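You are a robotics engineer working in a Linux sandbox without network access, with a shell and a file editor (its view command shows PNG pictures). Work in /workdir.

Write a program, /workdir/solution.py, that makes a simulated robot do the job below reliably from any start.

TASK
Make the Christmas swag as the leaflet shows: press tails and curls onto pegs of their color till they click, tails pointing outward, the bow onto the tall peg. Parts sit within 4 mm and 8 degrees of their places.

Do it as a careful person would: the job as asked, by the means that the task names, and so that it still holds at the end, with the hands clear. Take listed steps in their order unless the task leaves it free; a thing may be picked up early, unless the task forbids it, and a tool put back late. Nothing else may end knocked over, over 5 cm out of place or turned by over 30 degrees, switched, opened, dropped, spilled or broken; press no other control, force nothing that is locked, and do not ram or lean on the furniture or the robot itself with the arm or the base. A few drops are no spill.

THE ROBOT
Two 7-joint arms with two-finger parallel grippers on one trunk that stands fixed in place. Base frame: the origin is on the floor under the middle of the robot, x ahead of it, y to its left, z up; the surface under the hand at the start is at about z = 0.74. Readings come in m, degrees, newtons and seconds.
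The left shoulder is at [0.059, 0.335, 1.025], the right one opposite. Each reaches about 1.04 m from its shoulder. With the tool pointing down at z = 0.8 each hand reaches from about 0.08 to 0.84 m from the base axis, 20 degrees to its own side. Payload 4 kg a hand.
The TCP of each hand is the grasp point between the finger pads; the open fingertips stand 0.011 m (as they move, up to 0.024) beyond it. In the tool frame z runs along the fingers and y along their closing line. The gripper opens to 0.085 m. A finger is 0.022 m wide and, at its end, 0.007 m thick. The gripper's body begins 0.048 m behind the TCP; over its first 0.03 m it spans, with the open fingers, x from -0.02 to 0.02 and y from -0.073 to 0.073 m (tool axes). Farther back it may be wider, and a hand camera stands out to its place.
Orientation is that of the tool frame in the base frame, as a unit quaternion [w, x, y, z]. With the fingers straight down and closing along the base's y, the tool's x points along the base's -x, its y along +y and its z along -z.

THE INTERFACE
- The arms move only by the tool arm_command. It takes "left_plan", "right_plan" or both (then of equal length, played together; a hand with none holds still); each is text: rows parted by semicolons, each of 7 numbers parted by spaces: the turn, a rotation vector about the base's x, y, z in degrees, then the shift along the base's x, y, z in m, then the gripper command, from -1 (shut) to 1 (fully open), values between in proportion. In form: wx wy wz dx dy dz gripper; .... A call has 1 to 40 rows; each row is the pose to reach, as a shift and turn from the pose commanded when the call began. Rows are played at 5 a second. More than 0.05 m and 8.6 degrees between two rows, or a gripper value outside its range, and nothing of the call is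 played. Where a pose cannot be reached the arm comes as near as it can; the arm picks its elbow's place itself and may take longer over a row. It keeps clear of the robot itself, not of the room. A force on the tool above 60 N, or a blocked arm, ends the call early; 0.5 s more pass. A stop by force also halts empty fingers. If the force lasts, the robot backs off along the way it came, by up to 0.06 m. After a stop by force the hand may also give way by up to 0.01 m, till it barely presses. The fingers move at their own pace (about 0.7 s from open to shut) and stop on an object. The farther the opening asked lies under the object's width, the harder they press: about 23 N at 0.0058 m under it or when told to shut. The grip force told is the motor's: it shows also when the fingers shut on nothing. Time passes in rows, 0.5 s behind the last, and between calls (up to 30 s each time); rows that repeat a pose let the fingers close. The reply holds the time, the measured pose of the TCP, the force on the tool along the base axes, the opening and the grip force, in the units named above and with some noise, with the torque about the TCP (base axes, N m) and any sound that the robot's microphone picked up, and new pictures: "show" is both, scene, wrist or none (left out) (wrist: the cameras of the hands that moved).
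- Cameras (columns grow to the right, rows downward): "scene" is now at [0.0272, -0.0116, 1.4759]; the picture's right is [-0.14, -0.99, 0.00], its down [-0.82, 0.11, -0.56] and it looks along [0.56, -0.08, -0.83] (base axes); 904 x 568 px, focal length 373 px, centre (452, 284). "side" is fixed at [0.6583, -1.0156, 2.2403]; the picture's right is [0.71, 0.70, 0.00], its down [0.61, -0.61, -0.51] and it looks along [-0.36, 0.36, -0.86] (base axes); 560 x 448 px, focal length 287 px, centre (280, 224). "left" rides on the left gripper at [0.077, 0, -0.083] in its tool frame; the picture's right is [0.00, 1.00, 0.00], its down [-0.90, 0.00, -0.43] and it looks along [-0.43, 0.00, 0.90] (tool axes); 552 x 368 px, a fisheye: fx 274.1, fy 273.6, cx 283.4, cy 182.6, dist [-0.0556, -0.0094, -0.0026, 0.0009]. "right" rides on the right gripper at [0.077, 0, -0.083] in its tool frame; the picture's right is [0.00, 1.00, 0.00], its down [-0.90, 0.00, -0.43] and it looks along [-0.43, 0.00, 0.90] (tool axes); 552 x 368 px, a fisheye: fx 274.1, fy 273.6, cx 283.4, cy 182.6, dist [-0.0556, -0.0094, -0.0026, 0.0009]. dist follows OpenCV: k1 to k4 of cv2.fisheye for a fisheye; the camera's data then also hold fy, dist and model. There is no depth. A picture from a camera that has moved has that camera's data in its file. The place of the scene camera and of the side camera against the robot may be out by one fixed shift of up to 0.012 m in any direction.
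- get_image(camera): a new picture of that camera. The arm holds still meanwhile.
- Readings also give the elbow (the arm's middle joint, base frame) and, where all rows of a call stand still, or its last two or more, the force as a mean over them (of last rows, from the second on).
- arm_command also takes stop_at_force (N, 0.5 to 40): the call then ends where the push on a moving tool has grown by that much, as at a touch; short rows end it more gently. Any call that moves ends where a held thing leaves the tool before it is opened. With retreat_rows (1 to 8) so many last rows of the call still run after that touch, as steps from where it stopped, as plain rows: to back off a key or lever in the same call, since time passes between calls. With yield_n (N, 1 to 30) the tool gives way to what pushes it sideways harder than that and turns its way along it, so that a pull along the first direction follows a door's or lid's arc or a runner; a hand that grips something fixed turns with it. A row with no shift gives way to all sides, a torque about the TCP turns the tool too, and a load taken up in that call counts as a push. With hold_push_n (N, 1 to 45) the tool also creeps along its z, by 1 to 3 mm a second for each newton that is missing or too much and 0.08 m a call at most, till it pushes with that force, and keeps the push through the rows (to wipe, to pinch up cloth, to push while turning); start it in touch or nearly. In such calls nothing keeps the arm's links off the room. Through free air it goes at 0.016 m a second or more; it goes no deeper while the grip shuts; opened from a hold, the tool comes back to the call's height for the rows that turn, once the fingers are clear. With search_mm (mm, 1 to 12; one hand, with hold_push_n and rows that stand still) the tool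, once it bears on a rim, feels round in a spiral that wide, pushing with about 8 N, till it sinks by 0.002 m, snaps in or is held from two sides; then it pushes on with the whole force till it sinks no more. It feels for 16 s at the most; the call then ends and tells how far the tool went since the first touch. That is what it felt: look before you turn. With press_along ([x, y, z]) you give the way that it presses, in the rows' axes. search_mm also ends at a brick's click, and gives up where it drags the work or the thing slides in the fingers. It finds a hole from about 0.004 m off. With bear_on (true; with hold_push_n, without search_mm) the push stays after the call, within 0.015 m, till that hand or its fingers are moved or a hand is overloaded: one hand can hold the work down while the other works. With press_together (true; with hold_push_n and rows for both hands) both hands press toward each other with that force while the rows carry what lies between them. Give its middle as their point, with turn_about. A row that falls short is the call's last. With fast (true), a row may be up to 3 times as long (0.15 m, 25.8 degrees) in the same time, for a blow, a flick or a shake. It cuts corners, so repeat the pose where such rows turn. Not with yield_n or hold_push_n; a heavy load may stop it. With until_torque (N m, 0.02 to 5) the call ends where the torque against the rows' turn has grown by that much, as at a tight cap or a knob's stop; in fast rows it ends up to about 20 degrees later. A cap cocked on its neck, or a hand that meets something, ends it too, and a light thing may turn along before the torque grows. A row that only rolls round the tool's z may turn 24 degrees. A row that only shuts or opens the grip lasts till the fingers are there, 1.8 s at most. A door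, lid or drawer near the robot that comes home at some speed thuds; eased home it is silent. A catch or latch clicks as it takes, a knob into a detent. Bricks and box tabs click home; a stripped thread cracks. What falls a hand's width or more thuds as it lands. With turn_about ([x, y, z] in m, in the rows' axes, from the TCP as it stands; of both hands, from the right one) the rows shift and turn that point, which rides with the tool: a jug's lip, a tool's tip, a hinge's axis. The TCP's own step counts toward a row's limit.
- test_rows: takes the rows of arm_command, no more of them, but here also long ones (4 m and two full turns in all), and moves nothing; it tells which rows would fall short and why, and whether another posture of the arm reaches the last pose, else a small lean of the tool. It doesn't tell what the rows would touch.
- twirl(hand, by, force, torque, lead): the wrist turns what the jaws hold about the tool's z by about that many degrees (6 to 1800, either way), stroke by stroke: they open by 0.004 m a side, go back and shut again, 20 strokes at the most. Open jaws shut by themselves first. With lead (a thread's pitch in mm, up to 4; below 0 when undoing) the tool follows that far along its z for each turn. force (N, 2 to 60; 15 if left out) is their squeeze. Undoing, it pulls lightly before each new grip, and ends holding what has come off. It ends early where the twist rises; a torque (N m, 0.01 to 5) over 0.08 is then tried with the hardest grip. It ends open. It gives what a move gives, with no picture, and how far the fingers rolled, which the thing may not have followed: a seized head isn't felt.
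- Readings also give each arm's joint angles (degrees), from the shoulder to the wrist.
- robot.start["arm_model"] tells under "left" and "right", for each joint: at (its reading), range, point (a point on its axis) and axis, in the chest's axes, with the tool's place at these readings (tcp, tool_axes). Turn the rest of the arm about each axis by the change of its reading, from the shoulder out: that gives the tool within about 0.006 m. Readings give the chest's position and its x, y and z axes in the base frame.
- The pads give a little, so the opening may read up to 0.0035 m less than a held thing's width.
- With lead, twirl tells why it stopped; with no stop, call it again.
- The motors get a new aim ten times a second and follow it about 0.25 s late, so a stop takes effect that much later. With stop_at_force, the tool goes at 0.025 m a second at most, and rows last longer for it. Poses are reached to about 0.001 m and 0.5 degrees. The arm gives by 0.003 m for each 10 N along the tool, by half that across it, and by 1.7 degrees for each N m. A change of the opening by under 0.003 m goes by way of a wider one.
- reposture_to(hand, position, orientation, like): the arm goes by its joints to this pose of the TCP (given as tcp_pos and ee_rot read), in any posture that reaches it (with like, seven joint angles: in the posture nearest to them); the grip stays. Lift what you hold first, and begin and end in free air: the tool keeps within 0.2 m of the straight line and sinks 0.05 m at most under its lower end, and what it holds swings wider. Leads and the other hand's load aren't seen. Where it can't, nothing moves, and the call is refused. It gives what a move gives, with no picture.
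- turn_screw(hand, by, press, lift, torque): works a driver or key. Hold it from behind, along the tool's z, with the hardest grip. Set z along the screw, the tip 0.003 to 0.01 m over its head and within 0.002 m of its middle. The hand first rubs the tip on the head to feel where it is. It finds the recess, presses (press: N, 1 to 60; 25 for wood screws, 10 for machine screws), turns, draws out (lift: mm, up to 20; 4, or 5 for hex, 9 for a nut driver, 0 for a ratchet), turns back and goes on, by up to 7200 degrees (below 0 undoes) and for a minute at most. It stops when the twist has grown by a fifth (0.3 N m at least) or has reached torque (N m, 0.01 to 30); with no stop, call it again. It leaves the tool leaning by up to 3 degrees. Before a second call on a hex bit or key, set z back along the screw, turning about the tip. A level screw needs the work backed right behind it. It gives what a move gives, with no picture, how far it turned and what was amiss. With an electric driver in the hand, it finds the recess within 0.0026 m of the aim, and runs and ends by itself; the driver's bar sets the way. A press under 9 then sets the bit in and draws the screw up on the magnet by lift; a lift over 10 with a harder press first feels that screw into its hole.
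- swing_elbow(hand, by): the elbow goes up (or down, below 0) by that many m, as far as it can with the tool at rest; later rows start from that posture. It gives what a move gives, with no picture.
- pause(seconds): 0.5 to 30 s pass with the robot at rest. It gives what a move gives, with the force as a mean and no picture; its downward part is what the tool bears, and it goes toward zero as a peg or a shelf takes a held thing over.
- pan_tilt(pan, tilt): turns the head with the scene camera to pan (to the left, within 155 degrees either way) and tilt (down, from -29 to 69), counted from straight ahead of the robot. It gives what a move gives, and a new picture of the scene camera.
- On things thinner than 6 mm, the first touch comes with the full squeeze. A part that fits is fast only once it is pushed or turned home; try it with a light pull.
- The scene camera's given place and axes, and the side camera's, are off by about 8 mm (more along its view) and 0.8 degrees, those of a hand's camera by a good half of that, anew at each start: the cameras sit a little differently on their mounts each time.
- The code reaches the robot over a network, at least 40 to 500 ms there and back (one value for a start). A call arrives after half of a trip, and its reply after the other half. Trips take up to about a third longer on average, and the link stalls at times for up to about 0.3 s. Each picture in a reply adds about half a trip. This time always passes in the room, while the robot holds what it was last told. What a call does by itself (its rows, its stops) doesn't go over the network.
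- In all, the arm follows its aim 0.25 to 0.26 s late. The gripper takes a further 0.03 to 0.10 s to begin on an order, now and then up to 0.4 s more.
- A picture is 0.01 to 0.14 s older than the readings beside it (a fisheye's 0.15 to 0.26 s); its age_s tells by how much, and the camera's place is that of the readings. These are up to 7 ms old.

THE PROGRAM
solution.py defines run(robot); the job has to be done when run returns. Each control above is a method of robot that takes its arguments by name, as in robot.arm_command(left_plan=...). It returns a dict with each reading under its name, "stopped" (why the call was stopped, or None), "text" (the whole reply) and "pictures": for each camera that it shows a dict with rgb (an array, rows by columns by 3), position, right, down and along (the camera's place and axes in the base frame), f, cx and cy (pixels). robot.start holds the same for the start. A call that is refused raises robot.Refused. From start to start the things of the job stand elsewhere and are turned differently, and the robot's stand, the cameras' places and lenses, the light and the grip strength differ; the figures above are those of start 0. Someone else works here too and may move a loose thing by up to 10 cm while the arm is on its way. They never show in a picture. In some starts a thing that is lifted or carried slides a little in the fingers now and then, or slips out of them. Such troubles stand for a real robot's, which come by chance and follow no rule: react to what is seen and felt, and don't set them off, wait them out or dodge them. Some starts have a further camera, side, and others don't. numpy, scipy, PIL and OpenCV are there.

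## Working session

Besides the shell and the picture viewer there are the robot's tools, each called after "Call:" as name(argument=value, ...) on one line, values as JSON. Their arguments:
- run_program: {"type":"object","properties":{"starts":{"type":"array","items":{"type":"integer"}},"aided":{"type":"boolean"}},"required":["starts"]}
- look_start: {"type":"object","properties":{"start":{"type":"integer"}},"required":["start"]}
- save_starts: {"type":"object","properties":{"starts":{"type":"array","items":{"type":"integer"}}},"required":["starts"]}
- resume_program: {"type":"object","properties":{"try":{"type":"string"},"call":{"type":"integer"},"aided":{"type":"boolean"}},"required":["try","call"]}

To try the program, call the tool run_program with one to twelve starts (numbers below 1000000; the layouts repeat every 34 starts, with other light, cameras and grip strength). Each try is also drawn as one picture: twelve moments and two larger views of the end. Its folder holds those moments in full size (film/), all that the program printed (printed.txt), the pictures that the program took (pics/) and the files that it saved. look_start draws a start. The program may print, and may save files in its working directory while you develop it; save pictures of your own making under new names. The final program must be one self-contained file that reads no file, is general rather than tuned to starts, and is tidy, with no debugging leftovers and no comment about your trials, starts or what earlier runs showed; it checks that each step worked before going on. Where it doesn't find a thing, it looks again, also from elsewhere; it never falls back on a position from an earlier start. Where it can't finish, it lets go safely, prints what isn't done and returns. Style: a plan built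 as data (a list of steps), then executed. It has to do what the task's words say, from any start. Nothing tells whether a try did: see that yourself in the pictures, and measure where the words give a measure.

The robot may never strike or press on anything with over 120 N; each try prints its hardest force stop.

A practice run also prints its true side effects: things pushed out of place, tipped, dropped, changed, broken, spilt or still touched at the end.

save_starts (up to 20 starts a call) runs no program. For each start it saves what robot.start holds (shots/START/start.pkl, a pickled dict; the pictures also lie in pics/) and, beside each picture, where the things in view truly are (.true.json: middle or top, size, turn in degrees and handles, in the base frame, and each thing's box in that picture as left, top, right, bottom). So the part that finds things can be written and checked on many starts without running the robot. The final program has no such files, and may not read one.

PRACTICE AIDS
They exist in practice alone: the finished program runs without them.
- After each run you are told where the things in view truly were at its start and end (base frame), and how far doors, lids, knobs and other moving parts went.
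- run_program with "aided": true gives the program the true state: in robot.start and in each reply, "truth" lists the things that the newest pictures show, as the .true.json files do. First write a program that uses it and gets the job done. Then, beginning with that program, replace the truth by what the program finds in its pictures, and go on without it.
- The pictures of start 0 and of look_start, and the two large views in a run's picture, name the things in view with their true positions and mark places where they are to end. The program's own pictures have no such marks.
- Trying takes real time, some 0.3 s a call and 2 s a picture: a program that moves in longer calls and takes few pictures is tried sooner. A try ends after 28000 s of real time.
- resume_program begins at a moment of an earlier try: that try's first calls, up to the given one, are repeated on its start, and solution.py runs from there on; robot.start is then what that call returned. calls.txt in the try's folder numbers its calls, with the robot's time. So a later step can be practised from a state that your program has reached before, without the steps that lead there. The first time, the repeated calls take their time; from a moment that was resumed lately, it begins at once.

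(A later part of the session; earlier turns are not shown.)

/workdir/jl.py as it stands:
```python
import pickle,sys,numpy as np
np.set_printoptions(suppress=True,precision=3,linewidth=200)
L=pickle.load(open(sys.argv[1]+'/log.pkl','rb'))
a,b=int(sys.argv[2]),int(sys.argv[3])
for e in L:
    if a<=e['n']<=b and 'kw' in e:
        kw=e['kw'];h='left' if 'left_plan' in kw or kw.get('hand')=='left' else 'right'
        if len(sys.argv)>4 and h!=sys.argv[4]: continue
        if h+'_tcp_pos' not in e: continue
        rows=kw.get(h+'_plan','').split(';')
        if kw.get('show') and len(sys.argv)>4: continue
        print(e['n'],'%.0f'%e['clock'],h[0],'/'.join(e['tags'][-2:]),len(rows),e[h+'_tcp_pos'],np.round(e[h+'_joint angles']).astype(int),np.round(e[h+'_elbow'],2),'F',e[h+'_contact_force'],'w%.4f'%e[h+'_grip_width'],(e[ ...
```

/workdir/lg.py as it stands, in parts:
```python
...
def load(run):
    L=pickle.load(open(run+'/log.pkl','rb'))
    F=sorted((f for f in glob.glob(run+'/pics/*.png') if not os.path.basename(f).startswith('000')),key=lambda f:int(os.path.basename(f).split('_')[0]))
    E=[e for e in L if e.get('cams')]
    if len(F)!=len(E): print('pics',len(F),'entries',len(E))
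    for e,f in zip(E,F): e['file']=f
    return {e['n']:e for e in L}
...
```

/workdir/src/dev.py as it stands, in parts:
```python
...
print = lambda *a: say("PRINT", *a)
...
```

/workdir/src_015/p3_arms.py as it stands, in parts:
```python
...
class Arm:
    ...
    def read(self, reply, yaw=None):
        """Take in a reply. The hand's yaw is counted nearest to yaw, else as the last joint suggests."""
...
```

```bash
cd /workdir && cat pv.py; python3 jl.py runs/015_start22 164 170 left | cut -c1-220; python3 - <<'EOF'
import pickle
L=pickle.load(open('/workdir/runs/015_start22/log.pkl','rb'))
for e in L:
    if e['n'] in (167,168): print(e['text'][:900]); print()
EOF
python3 pv.py 015_32:282,284,288,415,417,423
```

```text
# pv.py RUN:n[,n..] ... -> montage of the pictures at or after those calls
from lg import *
ims=[];lab=[]
for a in sys.argv[1:]:
    run,ns=a.split(':');run='runs/'+run.replace('_','_start');L=load(run)
    for n in ns.split(','):
        n=int(n)
        step=1 if n>0 else -1;n=abs(n)
        while 'state' not in L[n]: n+=step
        v,sc,h=view_of(run,L,n);im=drawn(v,sc)
        for p in sc.loose+([Part(h.name,v.tool@h.pose)] if h else []):
            a_,b_,c_=np.int32(v.project(carry(p.pose,[(0,0,0),(0,0,0.03),(0.03,0,0.03)])));cv2.polylines(im,[np.array([a_,b_,c_])],False,(255,0,0),1)
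        ims.append(im);lab.append(f"{run[-2:]} {n} {L[n]['tags'][1:3]}")
mont(ims,3,0.85,labels=lab)
165 454 l drag/travel 8 [0.3077, 0.7272, 0.8832] [-41  29  12 104  12  43  12] [0.21 0.47 1.4 ] F [-1.1, -0.4, 0.6] w0.0000  
166 456 l mount/drag 4 [0.3083, 0.7269, 0.8198] [-40  36  13 107  12  33  10] [0.25 0.49 1.36] F [0.0, -0.3, -0.1] w0.0000  
167 460 l mount/drag 18 [0.3091, 0.7262, 0.7947] [-40  39  13 108  12  30   9] [0.26 0.5  1.35] F [-0.9, 0.0, 0.5] w0.0000 stopped in row 15 (left hand): 
168 464 l mount/drag 18 [0.2971, 0.6575, 0.7767] [-31  37  16 120  13  21   2] [0.28 0.47 1.36] F [0.2, 0.3, -0.5] w0.0000  
169 466 l mount/drag 4 [0.297, 0.6568, 0.8064] [-31  33  16 119  13  26   3] [0.25 0.45 1.38] F [0.5, -0.7, 0.2] w0.0084  
170 469 l look_at/travel 10 [0.2384, 0.6751, 0.8901] [-96  25 -31 113   0  43  80] [0.03 0.5  1.41] F [0.0, -0.4, -1.0] w0.0084  
clock: 459.8
left_tcp_pos: [0.3091, 0.7262, 0.7947]
left_ee_rot: [-0.125, 0.958, 0.257, -0.034]
left_contact_force: [-0.9, 0.0, 0.5]
left_ft_torque: [-0.01, -0.02, -0.02]
left_grip_width: 0.0
left_gripper_force: 27.5
left_joint angles: [-39.9, 38.6, 12.8, 108.0, 12.3, 29.6, 9.1]
left_elbow: [0.2611, 0.5022, 1.3491]
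right_tcp_pos: [0.7007, -0.3798, 1.2992]
right_ee_rot: [0.001, 0.905, -0.002, 0.425]
right_contact_force: [-0.1, 0.1, 0.0]
right_ft_torque: [-0.01, -0.03, 0.01]
right_grip_width: 0.0852
right_gripper_force: 0.0
right_joint angles: [-1.8, 13.3, 7.4, 65.3, -9.9, 51.8, 10.4]
right_elbow: [0.1576, -0.3385, 1.4342]
left joints allow a turn about the tool's z of: [210.0, -250.0]
chest position: [-0.0002, -0.0001, 1.0248]
chest axes: [[1.0, 0.0, 0.0], [0.0, 1.0, 0.0], [0.0, 0.0, 1.0]]
head pan, tilt: [-0.1, 55.0]
stopped in row 15 (left hand): the force on the tool changed by as much

clock: 464.1
left_tcp_pos: [0.2971, 0.6575, 0.7767]
left_ee_rot: [-0.125, 0.958, 0.257, -0.034]
left_contact_force: [0.2, 0.3, -0.5]
left_ft_torque: [-0.02, -0.02, -0.04]
left_grip_width: 0.0
left_gripper_force: 27.2
left_joint angles: [-31.4, 37.1, 16.4, 119.8, 13.1, 21.1, 2.1]
left_elbow: [0.2751, 0.469, 1.3566]
right_tcp_pos: [0.7007, -0.3798, 1.2992]
right_ee_rot: [0.001, 0.905, -0.002, 0.425]
right_contact_force: [0.9, 1.0, 0.6]
right_ft_torque: [0.0, -0.01, 0.01]
right_grip_width: 0.0852
right_gripper_force: 0.1
right_joint angles: [-1.8, 13.3, 7.4, 65.3, -9.8, 51.9, 10.4]
right_elbow: [0.1576, -0.3385, 1.4342]
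left joints allow a turn about the tool's z of: [220.0, -260.0]
chest position: [-0.0002, -0.0001, 1.0248]
chest axes: [[1.0, 0.0, 0.0], [0.0, 1.0, 0.0], [0.0, 0.0, 1.0]]
head pan, tilt: [-0.1, 55.0]
```

View /workdir/v/a.png

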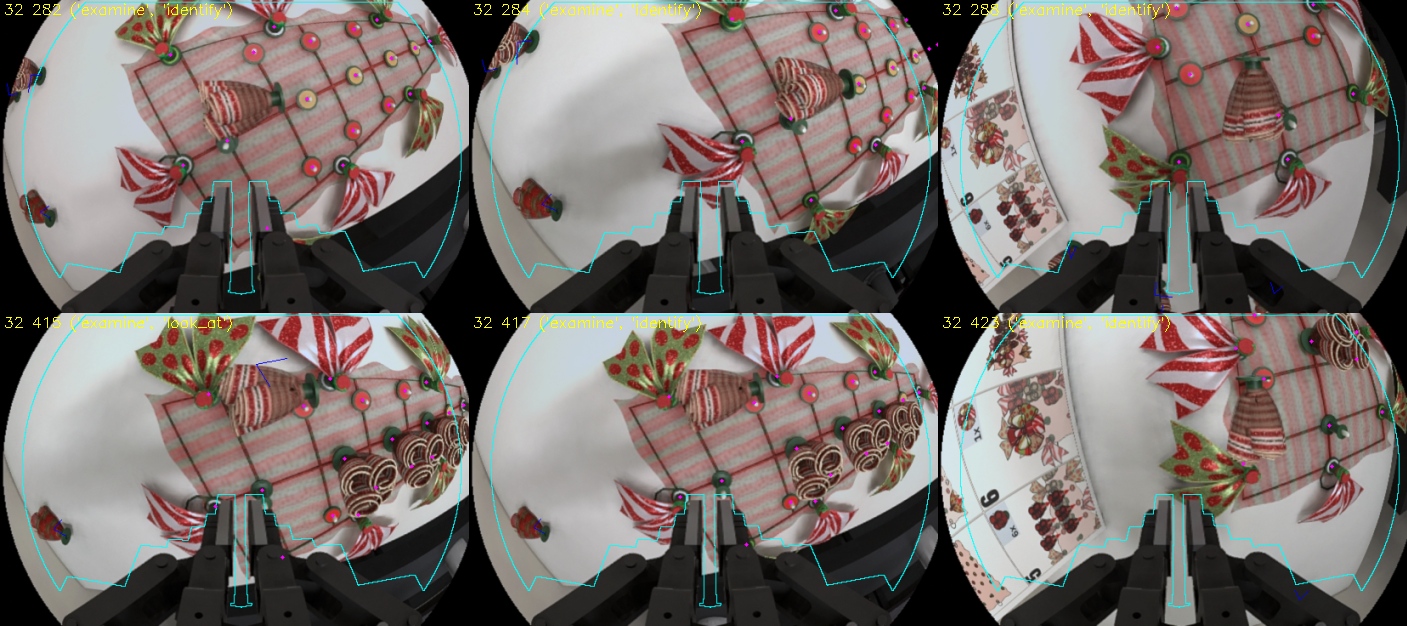

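```bash
cd /workdir && cat > s.py <<'EOF'
# compact story of a dev run: s.py 015_0 [from to]
import sys,re
name=sys.argv[1];a,b=(map(int,sys.argv[2:4]) if len(sys.argv)>3 else (0,99999))
out=[]
for l in open('/workdir/runs/%s/dev.txt'%name.replace('_','_start')):
    m=re.match(r'\s*[\d.]+ #(\d+)\s+(.*)',l)
    if not m or not a<=int(m[1])<=b: continue
    t=m[2]
    if re.match(r'PRINT|frame (True|None)|held|STEP|set down|stock \d+ short \{\}|calib|table|scene|leaflet|room|LAYOUT|SETBACK.*slipped',t) or int(m[1])<8: continue
    t=re.sub(r'(-?\d\.\d{4})',lambda m:'%d'%round(float(m[1])*1000),t);t=re.sub(r' y(-?\d+)\.\d',r' y\1',t)
    t=re.sub(r"[\[\]'()]| 740| t0\b|arm_command stopped in row \d+|; the commanded.*one|tw \[.*?\]|\.0\b| s0",' ',t)
    t=re.sub(r'identify .*?\d\s+(?=[a-z]{3} ?\d|$)','id ',t);t=re.sub(r'\s+',' ',t).replace('choose ','').replace('SETBACK','SB').replace('touches ','x').replace('the ','')
    out.append('#%s %s'%(m[1],t.strip()[:100]))
print(' | '.join(out))
EOF
python3 s.py 015_0 | cut -c1-5000; echo; python3 s.py 015_30 100 999| cut -c1-2500
```

```text
#100 l dot 496 484 y70 .92 c0.2 ln -0 -0 | #116 SNAP 1 x1 | #119 l dot 288 368 y-5 .93 c3.5 ln -10 -10 | #134 !! left hand : held thing left tool | #150 id dot 226 118 782 y-17 t169 .89 | #150 l dot 226 118 782 y-17 t169 .89 c29.6 ln -11 -11 STAGE 305 257 782 y45 t169 | #165 l dot 518 374 y-173 .92 c5.8 ln 10 10 | #180 SNAP 2 x1 | #183 l dot 335 552 y-93 .88 c14.1 ln 20 20 STAGE 686 427 y-90 | #201 l dot 686 427 y-89 .91 c1.9 ln 10 10 | #210 !! arm_command None thud | #211 DROPPED dotted tail 0.61 0.044 0.891 0 | #225 id dot 626 63 757 y-44 t12 .92 | #225 NONE dot 626 63 757 y-44 t12 .92 | #230 drag True dot 639 -6 757 y-44 t12 .92 | #232 gone | #244 id dot 626 63 758 y-44 t12 .92 | #244 NONE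 dot 626 63 758 y-44 t12 .92 | #249 drag True dot 639 -6 758 y-44 t12 .92 | #251 gone | #263 id dot 627 64 758 y-44 t12 .92 | #263 NONE dot 627 64 758 y-44 t12 .92 | #268 drag True dot 639 -5 758 y-44 t12 .92 | #270 gone | #282 id dot 627 63 758 y-44 t12 .92 | #282 NONE dot 627 63 758 y-44 t12 .92 | #287 drag True dot 639 -6 758 y-44 t12 .92 | #289 gone | #301 id dot 627 63 758 y-44 t12 .92 | #301 NONE dot 627 63 758 y-44 t12 .92 | #306 drag True dot 639 -6 758 y-44 t12 .92 | #308 gone | #308 SB no part comes to a place from which it can be mounted | #321 id dot 627 63 758 y-44 t12 .92 | #321 NONE dot 627 63 758 y-44 t12 .92 | #326 drag True dot 639 -6 758 y-44 t12 .92 | #328 gone | #340 id dot 627 63 758 y-44 t13 .92 | #340 NONE dot 627 63 758 y-44 t13 .92 | #345 drag True dot 639 -6 758 y-44 t13 .92 | #347 gone | #359 id dot 627 63 758 y-44 t12 .92 | #359 NONE dot 627 63 758 y-44 t12 .92 | #364 drag True dot 639 -6 758 y-44 t12 .92 | #366 gone | #378 id dot 627 63 758 y-44 t13 .92 | #378 NONE dot 627 63 758 y-44 t13 .92 | #383 drag True dot 639 -6 758 y-44 t13 .92 | #385 gone | #397 id dot 627 63 758 y-44 t12 .92 | #397 NONE dot 627 63 758 y-44 t12 .92 | #402 drag True dot 639 -6 758 y-44 t12 .92 | #404 gone | #404 SB no part comes to a place from which it can be mounted | #417 id dot 627 63 758 y-44 t12 .92 | #417 NONE dot 627 63 758 y-44 t12 .92 | #422 drag True dot 639 -6 758 y-44 t12 .92 | #424 gone | #436 id dot 627 63 758 y-44 t12 .92 | #436 NONE dot 627 63 758 y-44 t12 .92 | #441 drag True dot 639 -6 758 y-44 t12 .92 | #443 gone | #455 id dot 627 63 758 y-44 t12 .92 | #455 NONE dot 627 63 758 y-44 t12 .92 | #460 drag True dot 639 -6 758 y-44 t12 .92 | #462 gone | #474 id dot 627 63 758 y-44 t12 .92 | #474 NONE dot 627 63 758 y-44 t12 .92 | #479 drag True dot 639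 -6 758 y-44 t12 .92 | #481 gone | #493 id dot 626 62 757 y-44 t12 .92 | #493 NONE dot 626 62 757 y-44 t12 .92 | #498 drag True dot 639 -7 757 y-44 t12 .92 | #500 gone | #500 SB no part comes to a place from which it can be mounted | #513 id dot 627 62 758 y-44 t12 .92 | #513 NONE dot 627 62 758 y-44 t12 .92 | #518 drag True dot 639 -7 758 y-44 t12 .92 | #520 gone | #532 id dot 627 62 758 y-44 t12 .92 | #532 NONE dot 627 62 758 y-44 t12 .92 | #537 drag True dot 639 -7 758 y-44 t12 .92 | #539 gone | #551 id dot 626 62 757 y-44 t12 .92 | #551 NONE dot 626 62 757 y-44 t12 .92 | #556 drag True dot 639 -7 757 y-44 t12 .92 | #558 gone | #570 id dot 626 62 758 y-44 t12 .92 | #570 NONE dot 626 62 758 y-44 t12 .92 | #575 drag True dot 638 -7 758 y-44 t12 .92 | #577 gone | #589 id dot 626 62 758 y-44 t12 .92 | #589 NONE dot 626 62 758 y-44 t12 .92 | #594 drag True dot 639 -7 758 y-44 t12 .92 | #596 gone | #596 SB no part comes to a place from which it can be mounted | #609 id dot 626 62 758 y-44 t12 .92 | #609 NONE dot 626 62 758 y-44 t12 .92 | #614 drag True dot 638 -7 758 y-44 t12 .92 | #616 gone | #628 id dot 626 62 758 y-44 t12 .92 | #628 NONE dot 626 62 758 y-44 t12 .92 | #633 drag True dot 638 -7 758 y-44 t12 .92 | #635 gone | #647 id dot 626 62 757 y-44 t12 .92 | #647 NONE dot 626 62 757 y-44 t12 .92 | #652 drag True dot 638 -7 757 y-44 t12 .92 | #654 gone | #666 id dot 626 62 758 y-44 t12 .92 | #666 NONE dot 626 62 758 y-44 t12 .92 | #671 drag True dot 638 -7 758 y-44 t12 .92 | #673 gone | #685 id dot 626 62 757 y-44 t12 .92 | #685 NONE dot 626 62 757 y-44 t12 .92 | #690 drag True dot 638 -7 757 y-44 t12 .92 | #692 gone | #692 SB no part comes to a place from which it can be mounted | #705 id dot 626 62 757 y-44 t12 .92 | #705 NONE dot 626 62 757 y-44 t12 .92 | #710 drag True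 dot 638 -7 757 y-44 t12 .92 | #712 gone | #724 id dot 626 62 757 y-44 t12 .92 | #724 NONE dot 626 62 757 y-44 t12 .92 | #729 drag True dot 638 -7 757 y-44 t12 .92 | #731 gone | #743 id dot 626 61 757 y-44 t12 .92 | #743 NONE dot 626 61 757 y-44 t12 .92 | #748 drag True dot 638 -8 757 y-44 t12 .92 | #750 gone | #762 id dot 626 62 758 y-44 t12 .92 | #762 NONE dot 626 62 758 y-44 t12 .92 | #767 drag True dot 638 -7 758 y-44 t12 .92 | #769 gone | #781 id dot 626 61 757 y-44 t12 .92 | #781 NONE dot 626 61 757 y-44 t12 .92 | #786 drag True dot 638 -8 757 y-44 t12 .92 | #788 gone | #788 SB no part comes to a place from which it can be mounted | #801 id dot 626 61 757 y-44 t12 .92 | #801 NONE

#107 !! arm_command None thud | #108 DROPPED dotted tail 0.522 0.247 0.887 0 | #115 l dot 238 645 y0 .91 c0 ln -0 -0 | #131 SNAP 1 x1 | #133 l dot 422 455 y-32 .93 c2.9 ln -0 -0 | #149 SNAP 2 x1 | #153 l dot 491 331 y-7 .93 c0.3 ln -0 -0 | #169 SNAP 3 x1 | #172 l dot 197 451 y-4 .92 c5 ln -20 -20 | #193 SNAP 4 x1 | #199 r str 364 -396 y0 .96 c0.7 ln -0 -0 | #208 !! arm_command None thud | #209 DROPPED striped tail 0.365 -0.316 0.886 0 | #216 r str 355 -397 y3 .96 c0.9 ln -0 -0 | #226 DROPPED striped tail 0.373 -0.207 0.888 0 | #241 id str 523 -261 777 y-164 t171 .73 | #241 r str 523 -261 777 y-164 t171 .73 c27.6 ln 9 11 STAGE 375 -431 782 y45 t169 | #246 SB fingers met something by striped tail | #258 id str 518 -253 778 y-155 t171 .81 | #258 r str 518 -253 778 y-155 t171 .81 c28.2 ln -6 -4 STAGE 375 -431 782 y45 t169 | #263 SB fingers met something by striped tail | #275 id red 518 -270 y-88 .72 str 513 -247 780 y-149 t168 .78 | #275 NONE str 513 -247 780 y-149 t168 .78 | #283 drag True str 475 -233 780 y-149 t168 .78 | #286 REFUSED reposture_to it found no way there; nothing moved { hand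 : left , position : 0.7, 0.38, 1.3  | #287 SB no free way for left hand | #288 SB no free way for left hand | #289 SB no free way for left hand | #290 SB no free way for left hand | #291 SB no free way for left hand | #292 SB no free way for left hand | #293 SB no free way for left hand | #294 SB no free way for left hand | #295 SB no free way for left hand | #296 SB no free way for left hand | #297 SB no free way for left hand | #298 SB no free way for left hand | #299 SB no free way for left hand | #300 SB no free way for left hand | #301 SB no free way for left hand | #302 SB no free way for left hand | #303 SB no free way for left hand | #304 SB no free way for left hand | #305 SB no free way for left hand | #306 SB no free way for left hand | #306 STOPPED
```

```bash
cd /workdir && python3 - <<'EOF'
s=open('s.py').read()
s=s.replace("out.append('#%s %s'%(m[1],t.strip()[:100]))","""key=re.sub(r'[-\\d. ]','',t)
    if 'None thud' in t: continue
    keys.append(key)
    if 'SNAP' not in t and keys[-12:].count(key)>2 and not re.match('[lr] ',t.strip()): out[-1]+='~';continue
    if 'SNAP' in t and re.match(r'#\\d+ [lr] ',out[-1]) and 'STAGE' not in out[-1]: out.pop()
    out.append('#%s %s'%(m[1],t.strip()[:100]))""").replace("out=[]","out=[];keys=[]")
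open('s.py','w').write(s)
EOF
for s in 2 17 29 9; do echo "== $s"; python3 s.py 015_$s | cut -c1-3800; done
```

```text
== 2
#103 SNAP 1 x1 | #124 SNAP 2 x1 | #142 SNAP 3 x1 | #145 l dot 567 697 y-92 .90 c1.3 ln -0 -0 | #148 SB dotted tail has been moved | #151 gone | #173 SNAP 4 x1 | #178 r str 372 -508 y2 .95 c0.7 ln -0 -0 | #188 DROPPED striped tail 0.366 -0.461 0.889 0 | #194 r str 365 -505 y1 .94 c0.7 ln -0 -0 | #204 DROPPED striped tail 0.365 -0.264 0.891 0 | #216 id str 371 -337 753 y-49 t8 .85 | #230 r str 245 -456 y-70 .94 c3.9 ln -10 -10~ | #254 id str 382 -308 744 y-88 t27 .79 | #314 id | #350 id str 382 -308 744 y-88 t27 .79 str 374 -358 y6 .58 | #360 id str 382 -308 744 y-88 t27 .79 str 376 -342 y-57 t17 .59 | #374 stock 14 short { striped tail : 1} | #397 SNAP 5 x1~ | #407 r str 382 -308 744 y-87 t27 .79 c8.3 ln 17 -10 STAGE 330 -458 y45~ | #432 r str 329 -446 743 y44 t27 .85 c8.4 ln 1 -20 STAGE 330 -458 y45~ | #458 r str 330 -446 743 y44 t27 .85 c8.4 ln 0 -20 STAGE 330 -458 y45~ | #484 r str 330 -445 744 y45 t27 .86 c8.5 ln -1 -20 STAGE 330 -458 y45~ | #510 r str 326 -446 743 y43 t27 .87 c10.6 ln -12 -30 STAGE 394 -538 y45 | #564 SNAP 6 x6 | #568 r str 380 -320 y-58 .83 c1.2 ln -0 -0 | #578 DROPPED striped tail 0.488 -0. 0.88 0 | #591 id~ | #605 l str 466 -84 748 y-28 t20 .92 c8 ln 9 -10 STAGE 281 632 y0 | #640 SNAP 7 x1 | #664 SNAP 8 x1 | #669 l jut 478 547 y27 .84 c0.1 ln -0 -0 | #679 DROPPED jute curl 0.418 0.124 0.929 0 | #693 id jut 441 214 777 y-129 t55 .75 | #693 r jut 441 214 777 y-129 t55 .75 c9.3 ln -10 45 STAGE 530 450 y90 | #717 l jut 548 452 y-137 .83 c0.1 ln -0 -0 | #727 DROPPED jute curl 0.525 0.38 0.928 0 | #749 SNAP 9 x1 | #752 l jut 691 430 y-40 .81 c0.5 ln -0 -0~ | #769 l jut 546 242 y-118 .84 c0.2 ln -0 -0~ | #802 SNAP 10 x1 | #813 id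 jut 524 442 766 y-162 t90 .86 | #813 l jut 524 442 766 y-162 t90 .86 c18.3 ln 30 -60 STAGE 390 566 y135 | #829 l jut 387 565 y143 .88 c0.2 ln -0 -0~ | #854 id jut 435 242 754 y-84 t6 .75 | #854 l jut 435 242 754 y-84 t6 .75 c4.8 ln 5 -0 STAGE 594 562 y0 | #872 l jut 587 560 y-4 .83 c0.2 ln -0 -0~ | #904 SNAP 11 x1~ | #915 l jut 557 256 766 y47 t90 .84 c12.1 ln -30 60 STAGE 540 490 y90 | #932 l jut 542 491 y-76 .84 c0.2 ln -0 -0~~ | #958 l jut 466 255 773 y48 t90 .78 c13.6 ln -28 60 STAGE 326 630 y180 | #975 l jut 325 632 y-174 .75 c0.1 ln -0 -0~~ | #1002 l jut 320 559 766 y-159 t90 .87 c16.3 ln -0 -0 STAGE 422 534 766 y135 t90~ | #1028 l jut 421 534 766 y135 t90 .85 c11.3 ln -30 60 STAGE 588 472 y90 | #1045 l jut 586 475 y-104 .87 c0.1 ln -0 -0~ | #1078 SNAP 12 x1 | #1083 r red 554 -541 y-104 .83 c0 ln -0 -0 | #1093 DROPPED red curl 0.37 -0.109 0.93 0 | #1135 SNAP 13 x6 | #1172 SNAP 14 x6 | #1175 r red 572 -429 y-125 .85 c2.1 ln -0 -0 | #1185 DROPPED red curl 0.429 -0.111 0.926 0 | #1199 id red 425 -221 766 y-29 t90 .72 red 482 -204 768 y-152 t87 .81 | #1199 NONE red 482 -204 768 y-152 t87 .81 | #1204 drag True red 536 -249 768 y-152 t87 .81 | #1207 gone | #1219 id red 425 -220 766 y-30 t90 .72 red 482 -204 768 y-151 t87 .81 | #1219 NONE red 482 -204 768 y-151 t87 .81 | #1224 drag True red 536 -249 768 y-151 t87 .81 | #1227 gone~~ | #1240 STOPPED
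== 17
#115 SNAP 1 x1 | #134 SNAP 2 x1 | #159 SNAP 3 x1 | #164 l dot 219 335 y-4 .92 c9.1 ln -20 -20 STAGE 406 432 y-45 | #196 SNAP 4 x1 | #202 r str 208 -663 y2 .95 c0.2 ln -0 -0 | #213 DROPPED striped tail 0.397 -0.03 0.891 0 | #227 id str 400 -145 747 y72 t5 .93 | #227 NONE str 400 -145 747 y72 t5 .93 | #235 drag True str 388 -76 747 y72 t5 .93 | #238 gone | #250 id str 399 -136 746 y75 t1 .92 | #250 NONE str 399 -136 746 y75 t1 .92 | #255 drag True str 452 -91 746 y75 t1 .92 | #258 gone~~~~~ | #286 drag None str 398 -119 746 y74 t1 .92 | #286 SB no way to fetch striped tail | #297 id str 398 -119 745 y74 .92 | #297 NONE str 398 -119 745 y74 .92 | #297 drag None str 398 -119 745 y74 .92 | #297 SB no way to fetch striped tail | #308 id str 398 -119 746 y74 .92 | #308 NONE str 398 -119 746 y74 .92 | #308 drag None str 398 -119 746 y74 .92~ | #319 id str 398 -119 745 y74 t1 .92 | #319 NONE str 398 -119 745 y74 t1 .92 | #319 drag None str 398 -119 745 y74 t1 .92~ | #330 id str 398 -119 745 y74 t1 .92 | #330 NONE str 398 -119 745 y74 t1 .92 | #335 drag True str 468 -119 745 y74 t1 .92~ | #346 l str 428 -117 746 y71 t1 .93 c7 ln -1 -0 STAGE 346 389 y90 | #383 SNAP 5 x1 | #402 SNAP 6 x1 | #407 l str 346 390 y90 .91 c2.8 ln -0 -0 | #418 DROPPED striped tail 0.341 0.208 0.889 0~ | #432 NONE str 350 205 743 y-19 t25 .92 | #440 drag True str 296 250 743 y-19 t25 .92 | #444 r str 228 -494 y51 .94 c6.1 ln 20 20 | #454 DROPPED striped tail 0.23 -0.453 0.892 0 | #480 SNAP 7 x1 | #486 gone | #500 id str 352 206 743 y-19 t26 .92 | #500 NONE str 352 206 743 y-19 t26 .92 | #508 drag True str 299 251 743 y-19 t26 .92 | #513 gone | #527 id str 352 206 743 y-19 t26 .92 | #527 NONE str 352 206 743 y-19 t26 .92 | #535 drag True str 298 251 743 y-19 t26 .92~~~~~~~~~~~~ | #616 SB no part comes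 to a place from which it can be mounted~~~~~~~~~~~~~~~~~~~~ | #752 SB no part comes to a place from which it can be mounted~~~~~~~~~~~~~~~~~~~~ | #888 SB no part comes to a place from which it can be mounted~~~~~~~~~~~~~~~~~~~~ | #1024 SB no part comes to a place from which it can be mounted~~~~~~~~~~~~~ | #1115 STOPPED
== 29
#112 SNAP 1 x1 | #115 l dot 709 471 y21 .91 c1.4 ln -0 -0 | #119 SB fingers met something by dotted tail | #122 gone | #143 SNAP 2 x1 | #149 r dot 274 320 y-20 .90 c2.3 ln -10 -10 | #161 DROPPED dotted tail 0.555 -0.185 0.89 0 | #175 id dot 497 -84 746 y-8 t5 .87 | #175 r dot 497 -84 746 y-8 t5 .87 c10 ln -18 -20 STAGE 628 -484 y45 | #222 SNAP 3 x5 | #243 SNAP 4 x1 | #246 l jut 443 237 y-118 .86 c4.3 ln -0 -0 STAGE 402 452 y0 | #297 SNAP 5 x5 | #300 r str 266 -639 y2 .92 c0.8 ln -0 -0 | #310 DROPPED striped tail 0.35 -0.471 0.888 0 | #348 SNAP 6 x5 | #351 r str 388 -673 y-1 .90 c3.6 ln -0 -0 | #361 DROPPED striped tail 0.392 -0.42 0.886 0 | #385 SNAP 7 x1 | #389 r red 564 -373 y-108 .83 c4.5 ln -0 -0 STAGE 388 -612 y0 | #406 r str 284 -410 y0 .95 c2.5 ln -10 -10~ | #423 l str 418 -330 y-52 .95 c7.7 ln 10 10 STAGE 723 468 y0 | #443 l str 724 469 y-0 .92 c1.4 ln 20 20 | #454 swing_elbow left 35.1, 66.1, -49.8, 41.6, 35.2, 65.2, 26.2 42.9, 60.4, -18.1, 42.2, 2.5, 61.6, 38.9 | #454 !! swing_elbow None None left hand out of reach, approached as far as arm can: row 1 | #463 SNAP 8 x1 | #466 l jut 403 454 y0 .83 c0 ln -0 -0 | #476 DROPPED jute curl 0.464 0.161 0.928 0 | #497 SNAP 9 x1 | #516 SNAP 10 x1 | #535 SNAP 11 x1 | #546 id | #546 gone | #567 id jut 321 297 766 y-97 t90 .84 | #567 l jut 321 297 766 y-97 t90 .84 c12.5 ln -30 60 STAGE 342 270 y90 | #605 SNAP 12 x1 | #640 SNAP 13 x5 | #675 SNAP 14 x5 | #678 r red 559 -684 y170 .84 c2.2 ln -0 -0 | #688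 DROPPED red curl 0.561 -0.528 0.927 0 | #710 SNAP 15 x1 | #713 r red 718 -630 y-145 .82 c3.2 ln 15 15 | #723 DROPPED red curl 0.528 -0.242 0.923 0 | #730 r red 875 -558 y81 .85 c10 ln 30 30 STAGE 652 -566 y135 | #764 SNAP 16 x1 | #775 id red 560 -664 769 y12 t95 .87 | #775 NONE red 560 -664 769 y12 t95 .87 | #780 drag True red 597 -650 769 y12 t95 .87 | #790 id red 585 -373 767 y-6 t91 .89 | #790 r red 585 -373 767 y-6 t91 .89 c15.5 ln 60 -30 STAGE 416 -562 y0 | #838 SNAP 17 x5~ | #849 NONE red 574 -661 766 y9 t91 .87 | #854 drag True red 612 -648 766 y9 t91 .87~ | #864 r red 587 -659 766 y-80 t90 .85 c18.8 ln -0 -0 STAGE 626 -521 766 y-90 t90~ | #889 r red 628 -522 766 y-90 t90 .85 c14.8 ln -30 60 STAGE 626 -566 y-90 | #906 r red 628 -567 y106 .83 c3.5 ln -0 -0 | #916 DROPPED red curl 0.452 -0.135 0.938 0 | #928 id | #936 id~~~ | #1032 gone | #1036 gone~ | #1049 frame False 505 -78 y-88 None~~~~ | #1101 !! right hand : held thing left tool | #1101 SB stopped in row 2 right hand : held thing left tool~~~ | #1137 STOPPED
== 9
#97 l dot 448 596 y-23 .91 c0 ln -0 -0 | #107 DROPPED dotted tail 0.579 0.298 0.889 0 | #114 l dot 321 449 y91 .92 c1.1 ln -0 -0 | #124 DROPPED dotted tail 0.451 0.337 0.89 0 | #131 l dot 393 379 y72 .85 c2.3 ln -0 -0~ | #153 id dot 539 396 775 y-11 t24 .91 | #163 id dot 558 261 745 y14 t4 .92 | #163 l dot 558 261 745 y14 t4 .92 c16.2 ln -1 -0 STAGE 485 554 y0 | #194 SNAP 1 x1 | #215 SNAP 2 x1 | #227 id jut 660 362 y-73 .89 dot 539 396 775 y-11 t23 .91 | #227 l dot 539 396 775 y-11 t23 .91 c5.5 ln -13 10 STAGE 571 528 y0 | #258 SNAP 3 x1 | #261 l dot 533 392 y-172 .93 c4.3 ln -0 -0 | #271 DROPPED dotted tail 0.494 -0.058 0.887 0 | #285 id dot 514 19 747 y175 t12 .89 | #285 NONE dot 514 19 747 y175 t12 .89 | #291 drag True dot 448 -5 747 y175 t12 .89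 | #293 gone | #305 id dot 512 20 747 y176 t12 .89 | #305 NONE dot 512 20 747 y176 t12 .89 | #311 drag True dot 446 -4 747 y176 t12 .89 | #313 gone~ | #325 l dot 507 20 747 y177 t10 .89 c17.2 ln -28 -30 STAGE 314 -103 y-90 | #342 l dot 314 -104 y-89 .91 c1.1 ln -0 -0 | #352 DROPPED dotted tail 0.476 -0.093 0.887 0 | #362 l dot 429 -94 y-137 .93 c7.6 ln -0 -0 STAGE 411 498 y0 | #381 l dot 411 498 y0 .93 c1.4 ln -0 -0 | #392 DROPPED dotted tail 0.491 -0.094 0.887 0~ | #407 l dot 488 -33 750 y-148 t8 .92 c16.9 ln 2 10 STAGE 366 -204 y-135 | #437 SNAP 4 x1 | #443 r str 481 -399 y47 .93 c0.8 ln 10 10 | #453 DROPPED striped tail 0.482 -0.209 0.891 0 | #467 id str 479 -292 y51 t4 .92 | #467 r str 479 -292 y51 t4 .92 c7.3 ln 2 -0 STAGE 397 -390 y0 | #498 SNAP 5 x1 | #517 SNAP 6 x1 | #538 SNAP 7 x1 | #543 r str 229 -342 y-42 .90 c4.2 ln -20 -20 | #554 DROPPED striped tail 0.361 -0.282 0.892 0 | #565 r str 260 -306 y-53 .90 c3.9 ln -20 -20 | #576 DROPPED striped tail 0.478 -0.22 0.894 0 | #602 SNAP 8 x1 | #623 SNAP 9 x1 | #642 SNAP 10 x1 | #655 id jut 308 352 y-105 .75 | #676 SNAP 11 x2 | #708 SNAP 12 x3 | #713 r red 719 -442 y12 .84 c0.9 ln 15 15 | #723 DROPPED red curl 0.702 -0.366 0.925 0 | #745 SNAP 13 x1 | #764 SNAP 14 x1 | #767 r red 581 -544 y35 .87 c2.3 ln -0 -0 | #777 DROPPED red curl 0.588 -0.03 0.928 0 | #791 id red 594 -152 763 y76 t88 .87 | #791 NONE red 594 -152 763 y76 t88 .87 | #796 drag True red 648 -197 763 y76 t88 .87 | #799 r red 662 -572 y-86 .85 c2.3 ln -0 -0~ | #821 id | #830 id | #842 id red 594 -151 764 y75 t88 .87 | #842 NONE red 594 -151 764 y75 t88 .87 | #847 drag True red 648 -196 764 y75 t88 .87 | #850 r red 665 -653 y21 .86 c2.8 ln -0 -0 | #860 DROPPED red curl 0.631 -0.34 0.925 0 | #874 id red 591 -150 763 y75 t88 .86 | #874 NONE red 591 -150 763 y75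 t88 .86 | #879 drag True red 645 -195 763 y75 t88 .86 | #897 SNAP 15 x1~ | #908 r red 698 -475 766 y-72 t92 .84 c17.4 ln -31 60 STAGE 604 -574 y-45 | #963 SNAP 16 x6~ | #974 r red 669 -435 767 y-153 t92 .89 c16.5 ln -32 60 STAGE 604 -588 y180 | #1008 SNAP 17 x1 | #1010 gone~ | #1022 NONE red 586 -156 763 y80 t88 .86 | #1027 drag True red 639 -201 763 y80 t88 .86 | #1029 gone~ | #1041 NONE red 585 -159 762 y82 t88 .86 | #1046 drag True red 638 -204 762 y82 t88 .86~~~~~~~~~~~~ | #1103 SB no part comes to a place from which it can be mounted~~~~~~~~~~~~~~~ | #1178 STOPPED
```

```bash
cd /workdir && python3 pv.py 015_0:219 015_17:221,426 015_9:279,785 015_2:1193,248,426 015_29:769,921,930 015_30:235; python3 - <<'EOF'
import pickle
for r,n in (('2',254),('2',432),('17',432),('0',225),('17',227),('9',285),('30',241)):
    L=pickle.load(open(f'/workdir/runs/015_start{r}/log.pkl','rb'))
    e=[e for e in L if e['n']==n][0]
    print(r,n,[(t['name'][:3],t['centre'],round(t['yaw']),round(t.get('tilt',0)),t['foot_top_z']) for t in e['truth'] if t.get('tilt',0)>2])
EOF
```

```text
pics 386 entries 385
pics 355 entries 354
2 254 [('str', [0.385, -0.34, 0.778], -88, 27, [0.736, 0.82]), ('str', [0.397, -0.371, 0.77], -53, 8, [0.742, 0.799])]
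2 432 [('str', [0.357, -0.428, 0.774], 44, 27, [0.722, 0.825]), ('str', [0.4, -0.37, 0.769], -55, 7, [0.743, 0.794])]
17 432 [('str', [0.382, 0.189, 0.772], -20, 25, [0.722, 0.822])]
0 225 [('dot', [0.332, 0.284, 0.754], 45, 169, [0.727, 0.781]), ('dot', [0.657, 0.031, 0.767], -44, 11, [0.736, 0.798])]
17 227 [('str', [0.412, -0.105, 0.766], 73, 5, [0.743, 0.789])]
9 285 [('dot', [0.472, 0.019, 0.767], 176, 12, [0.734, 0.799])]
30 241 [('str', [0.486, -0.271, 0.754], -166, 168, [0.726, 0.781])]
```

View /workdir/v/a.png

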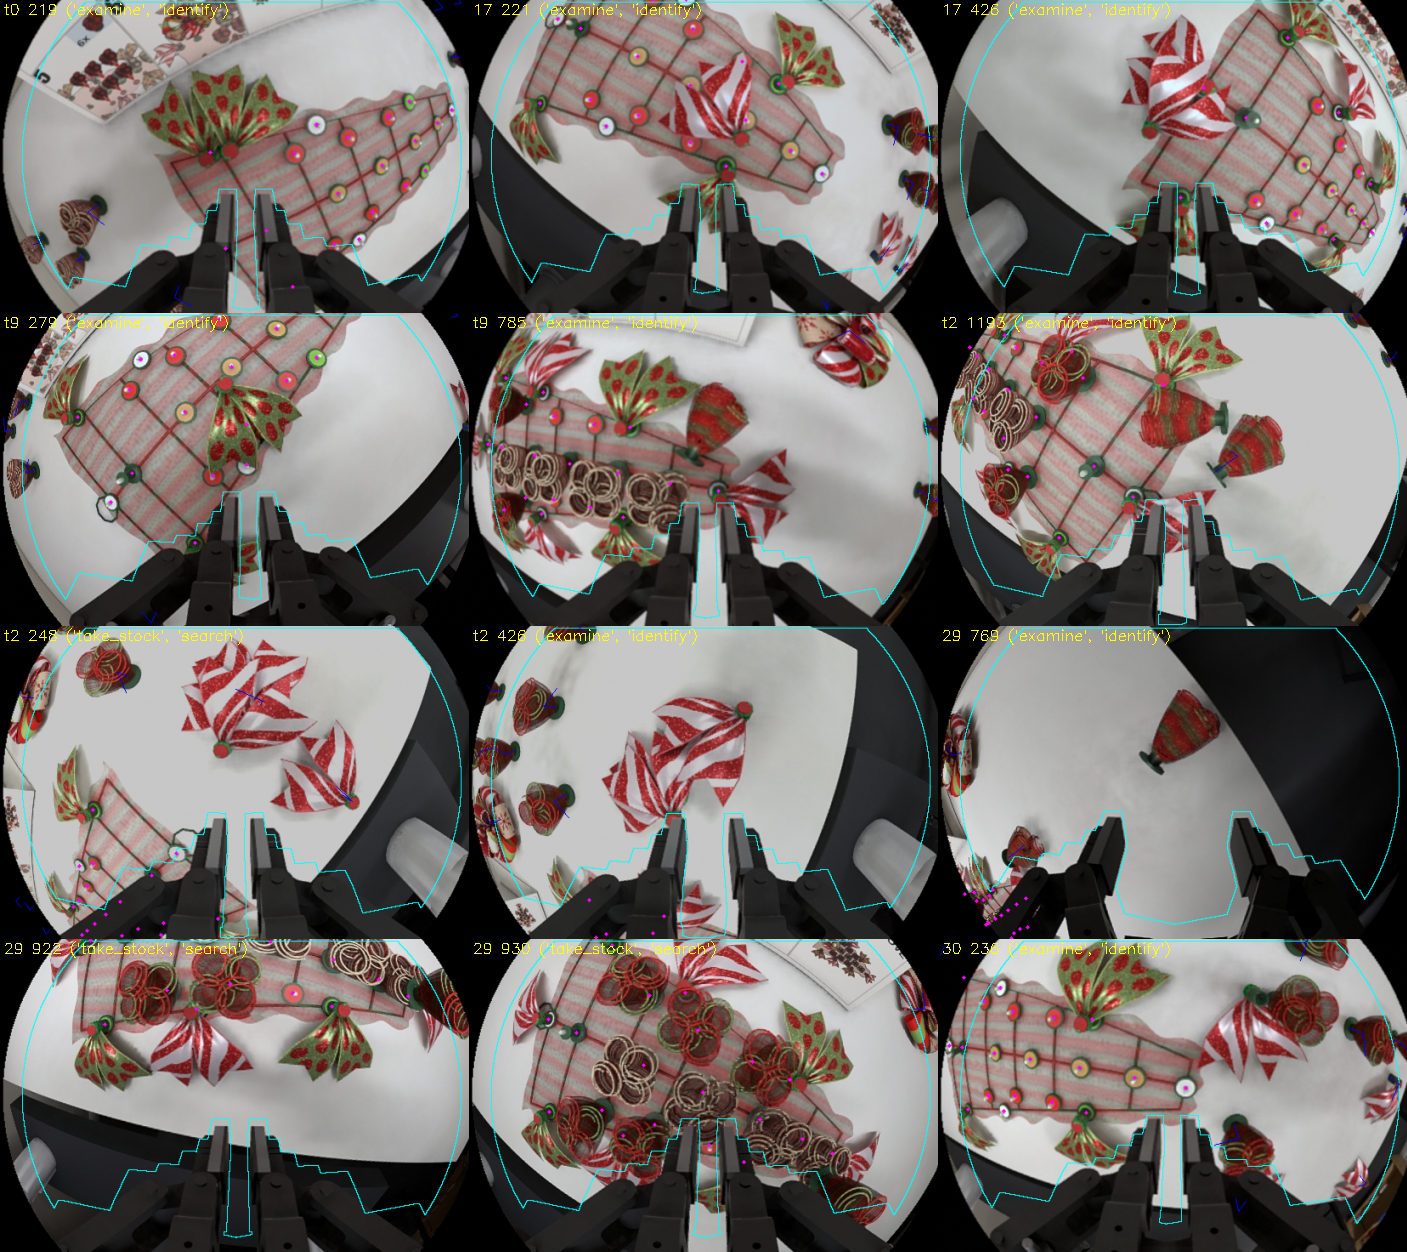

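```bash
cd /workdir && python3 jl.py runs/015_start30 276 289 left | cut -c1-170; python3 jl.py runs/015_start30 283 286 right | cut -c1-170;  python3 jl.py runs/015_start4 177 183 left | cut -c1-170; python3 jl.py runs/015_start22 212 218 left | cut -c1-170
```

```text
278 764 l drag/travel 12 [0.5731, 0.0284, 1.075] [  6  18 -35  99  39  30 -21] [0.18 0.32 1.42] F [0.0, 0.2, 0.8] w0.0002  
279 767 l drag/travel 10 [0.4672, -0.2547, 0.8832] [ 50  45 -18  90  80  24 -46] [0.26 0.11 1.33] F [0.3, -0.7, 0.3] w0.0002  
280 769 l mount/drag 4 [0.4696, -0.2563, 0.8116] [ 54  52 -11  91  98  20 -66] [0.26 0.07 1.29] F [-0.4, 0.5, -0.3] w0.0002  
281 773 l mount/drag 18 [0.4698, -0.2572, 0.777] [ 53  56 -13  90 108  21 -76] [0.27 0.06 1.27] F [-0.1, 0.8, 0.2] w0.0002  
282 776 l mount/drag 11 [0.4342, -0.244, 0.7716] [ 53  55 -17  97 117  28 -86] [0.28 0.06 1.27] F [0.8, -1.1, 2.8] w0.0002  
283 778 l mount/drag 4 [0.4326, -0.2427, 0.7996] [ 54  51 -16  97 109  25 -79] [0.26 0.07 1.29] F [0.2, 0.5, -1.1] w0.0079  
284 780 l park/rise 4 [0.4331, -0.2437, 0.8811] [ 52  43 -17  95  85  25 -55] [0.24 0.11 1.34] F [0.4, -0.8, -0.9] w0.0079  
285 784 l travel/park 12 [0.485, 0.1774, 1.0399] [-65  34 -99 121  48  29  23] [0.15 0.54 1.38] F [-0.3, 0.0, 0.6] w0.0079  
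286 785 l travel/park 3 [0.4978, 0.2838, 1.0791] [ -78   48 -110  112   45   47   40] [0.11 0.63 1.31] F [-0.4, 0.1, 0.0] w0.0079  
287 786 l regroup/rise 1 [0.4985, 0.2836, 1.0792] [ -77   47 -110  112   44   48   40] [0.11 0.63 1.32] F [-0.3, -0.1, 0.1] w0.0079  
288 788 l regroup/rise 1 [0.4986, 0.2836, 1.0792] [ -77   47 -110  112   44   48   40] [0.11 0.63 1.32] F [-0.4, 1.1, -0.2] w0.0079  
289 790 l regroup/rise 1 [0.4986, 0.2836, 1.0792] [ -77   47 -110  112   44   48   40] [0.11 0.63 1.32] F [-0.1, 0.1, -0.5] w0.0079  
177 518 l pick_up/travel 12 [0.5702, 0.3685, 0.8879] [ -5  30  18 107 -50  42  98] [0.27 0.36 1.39] F [0.1, 0.6, -0.5] w0.0398  
178 522 l pick_up/travel 12 [0.5196, 0.3551, 0.8771] [  71   56   68  138 -175   15  108] [0.18 0.   1.26] F [-0.2, 0.2, 0.5] w0.0398  
179 523 l travel/rise 1 [0.5194, 0.3554, 0.8768] [  71   56   68  138 -175   14  108] [0.18 0.   1.26] F [-0.5, 0.0, -0.3] w0.0398  
180 525 l pick_up/travel 6 [0.4985, 0.2806, 1.0784] [ 106   28   92  119 -149  -34   98] [0.01 0.13 1.39] F [0.6, -0.9, -0.2] w0.0398  
181 533 l pick_up/travel 1 [0.6997, 0.3799, 1.3] [-6 14  1 64 -8 53  9] [0.16 0.35 1.44] F [0.2, -1.7, 0.5] w0.0398  
182 536 l pick_up/travel 12 [0.5822, 0.3004, 0.9008] [  6  36   4  83  -3  61 -33] [0.31 0.31 1.36] F [-0.7, 0.5, 0.5] w0.0398  
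183 539 l pick_up/travel 12 [0.5015, 0.3502, 0.8731] [  76   67   64  119   18   26 -113] [ 0.16 -0.05  1.18] F [-0.3, -0.1, 0.2] w0.0398  
212 591 l mount/drag 18 [0.2905, 0.6538, 0.7884] [-86  45 -47 114  50  43   9] [0.07 0.63 1.32] F [0.9, -0.9, -0.6] w0.0001  
213 593 l mount/drag 4 [0.2909, 0.6537, 0.819] [-88  42 -50 113  45  47  12] [0.06 0.61 1.34] F [0.4, 0.3, -0.4] w0.0079  
214 596 l look_at/travel 6 [0.2342, 0.6642, 0.8895] [-119   41  -71  114   35   50   44] [-0.08  0.56  1.35] F [0.1, 0.2, -0.2] w0.0079  
216 601 l pick_up/travel 1 [0.2341, 0.6642, 0.8895] [-95  24 -29 115  -2  42  82] [0.04 0.49 1.41] F [-0.3, 0.9, 0.2] w0.0079  
217 604 l pick_up/travel 7 [0.2593, 0.7278, 0.8775] [-70  31 -20 102  26  51  73] [0.13 0.53 1.39] F [0.6, -0.4, 0.2] w0.0401  
218 605 l mount/pick_up 4 [0.2573, 0.7261, 0.8153] [-68  37 -16 106  30  42  68] [0.15 0.56 1.36] F [0.5, -0.9, -0.2] w0.0401  
```

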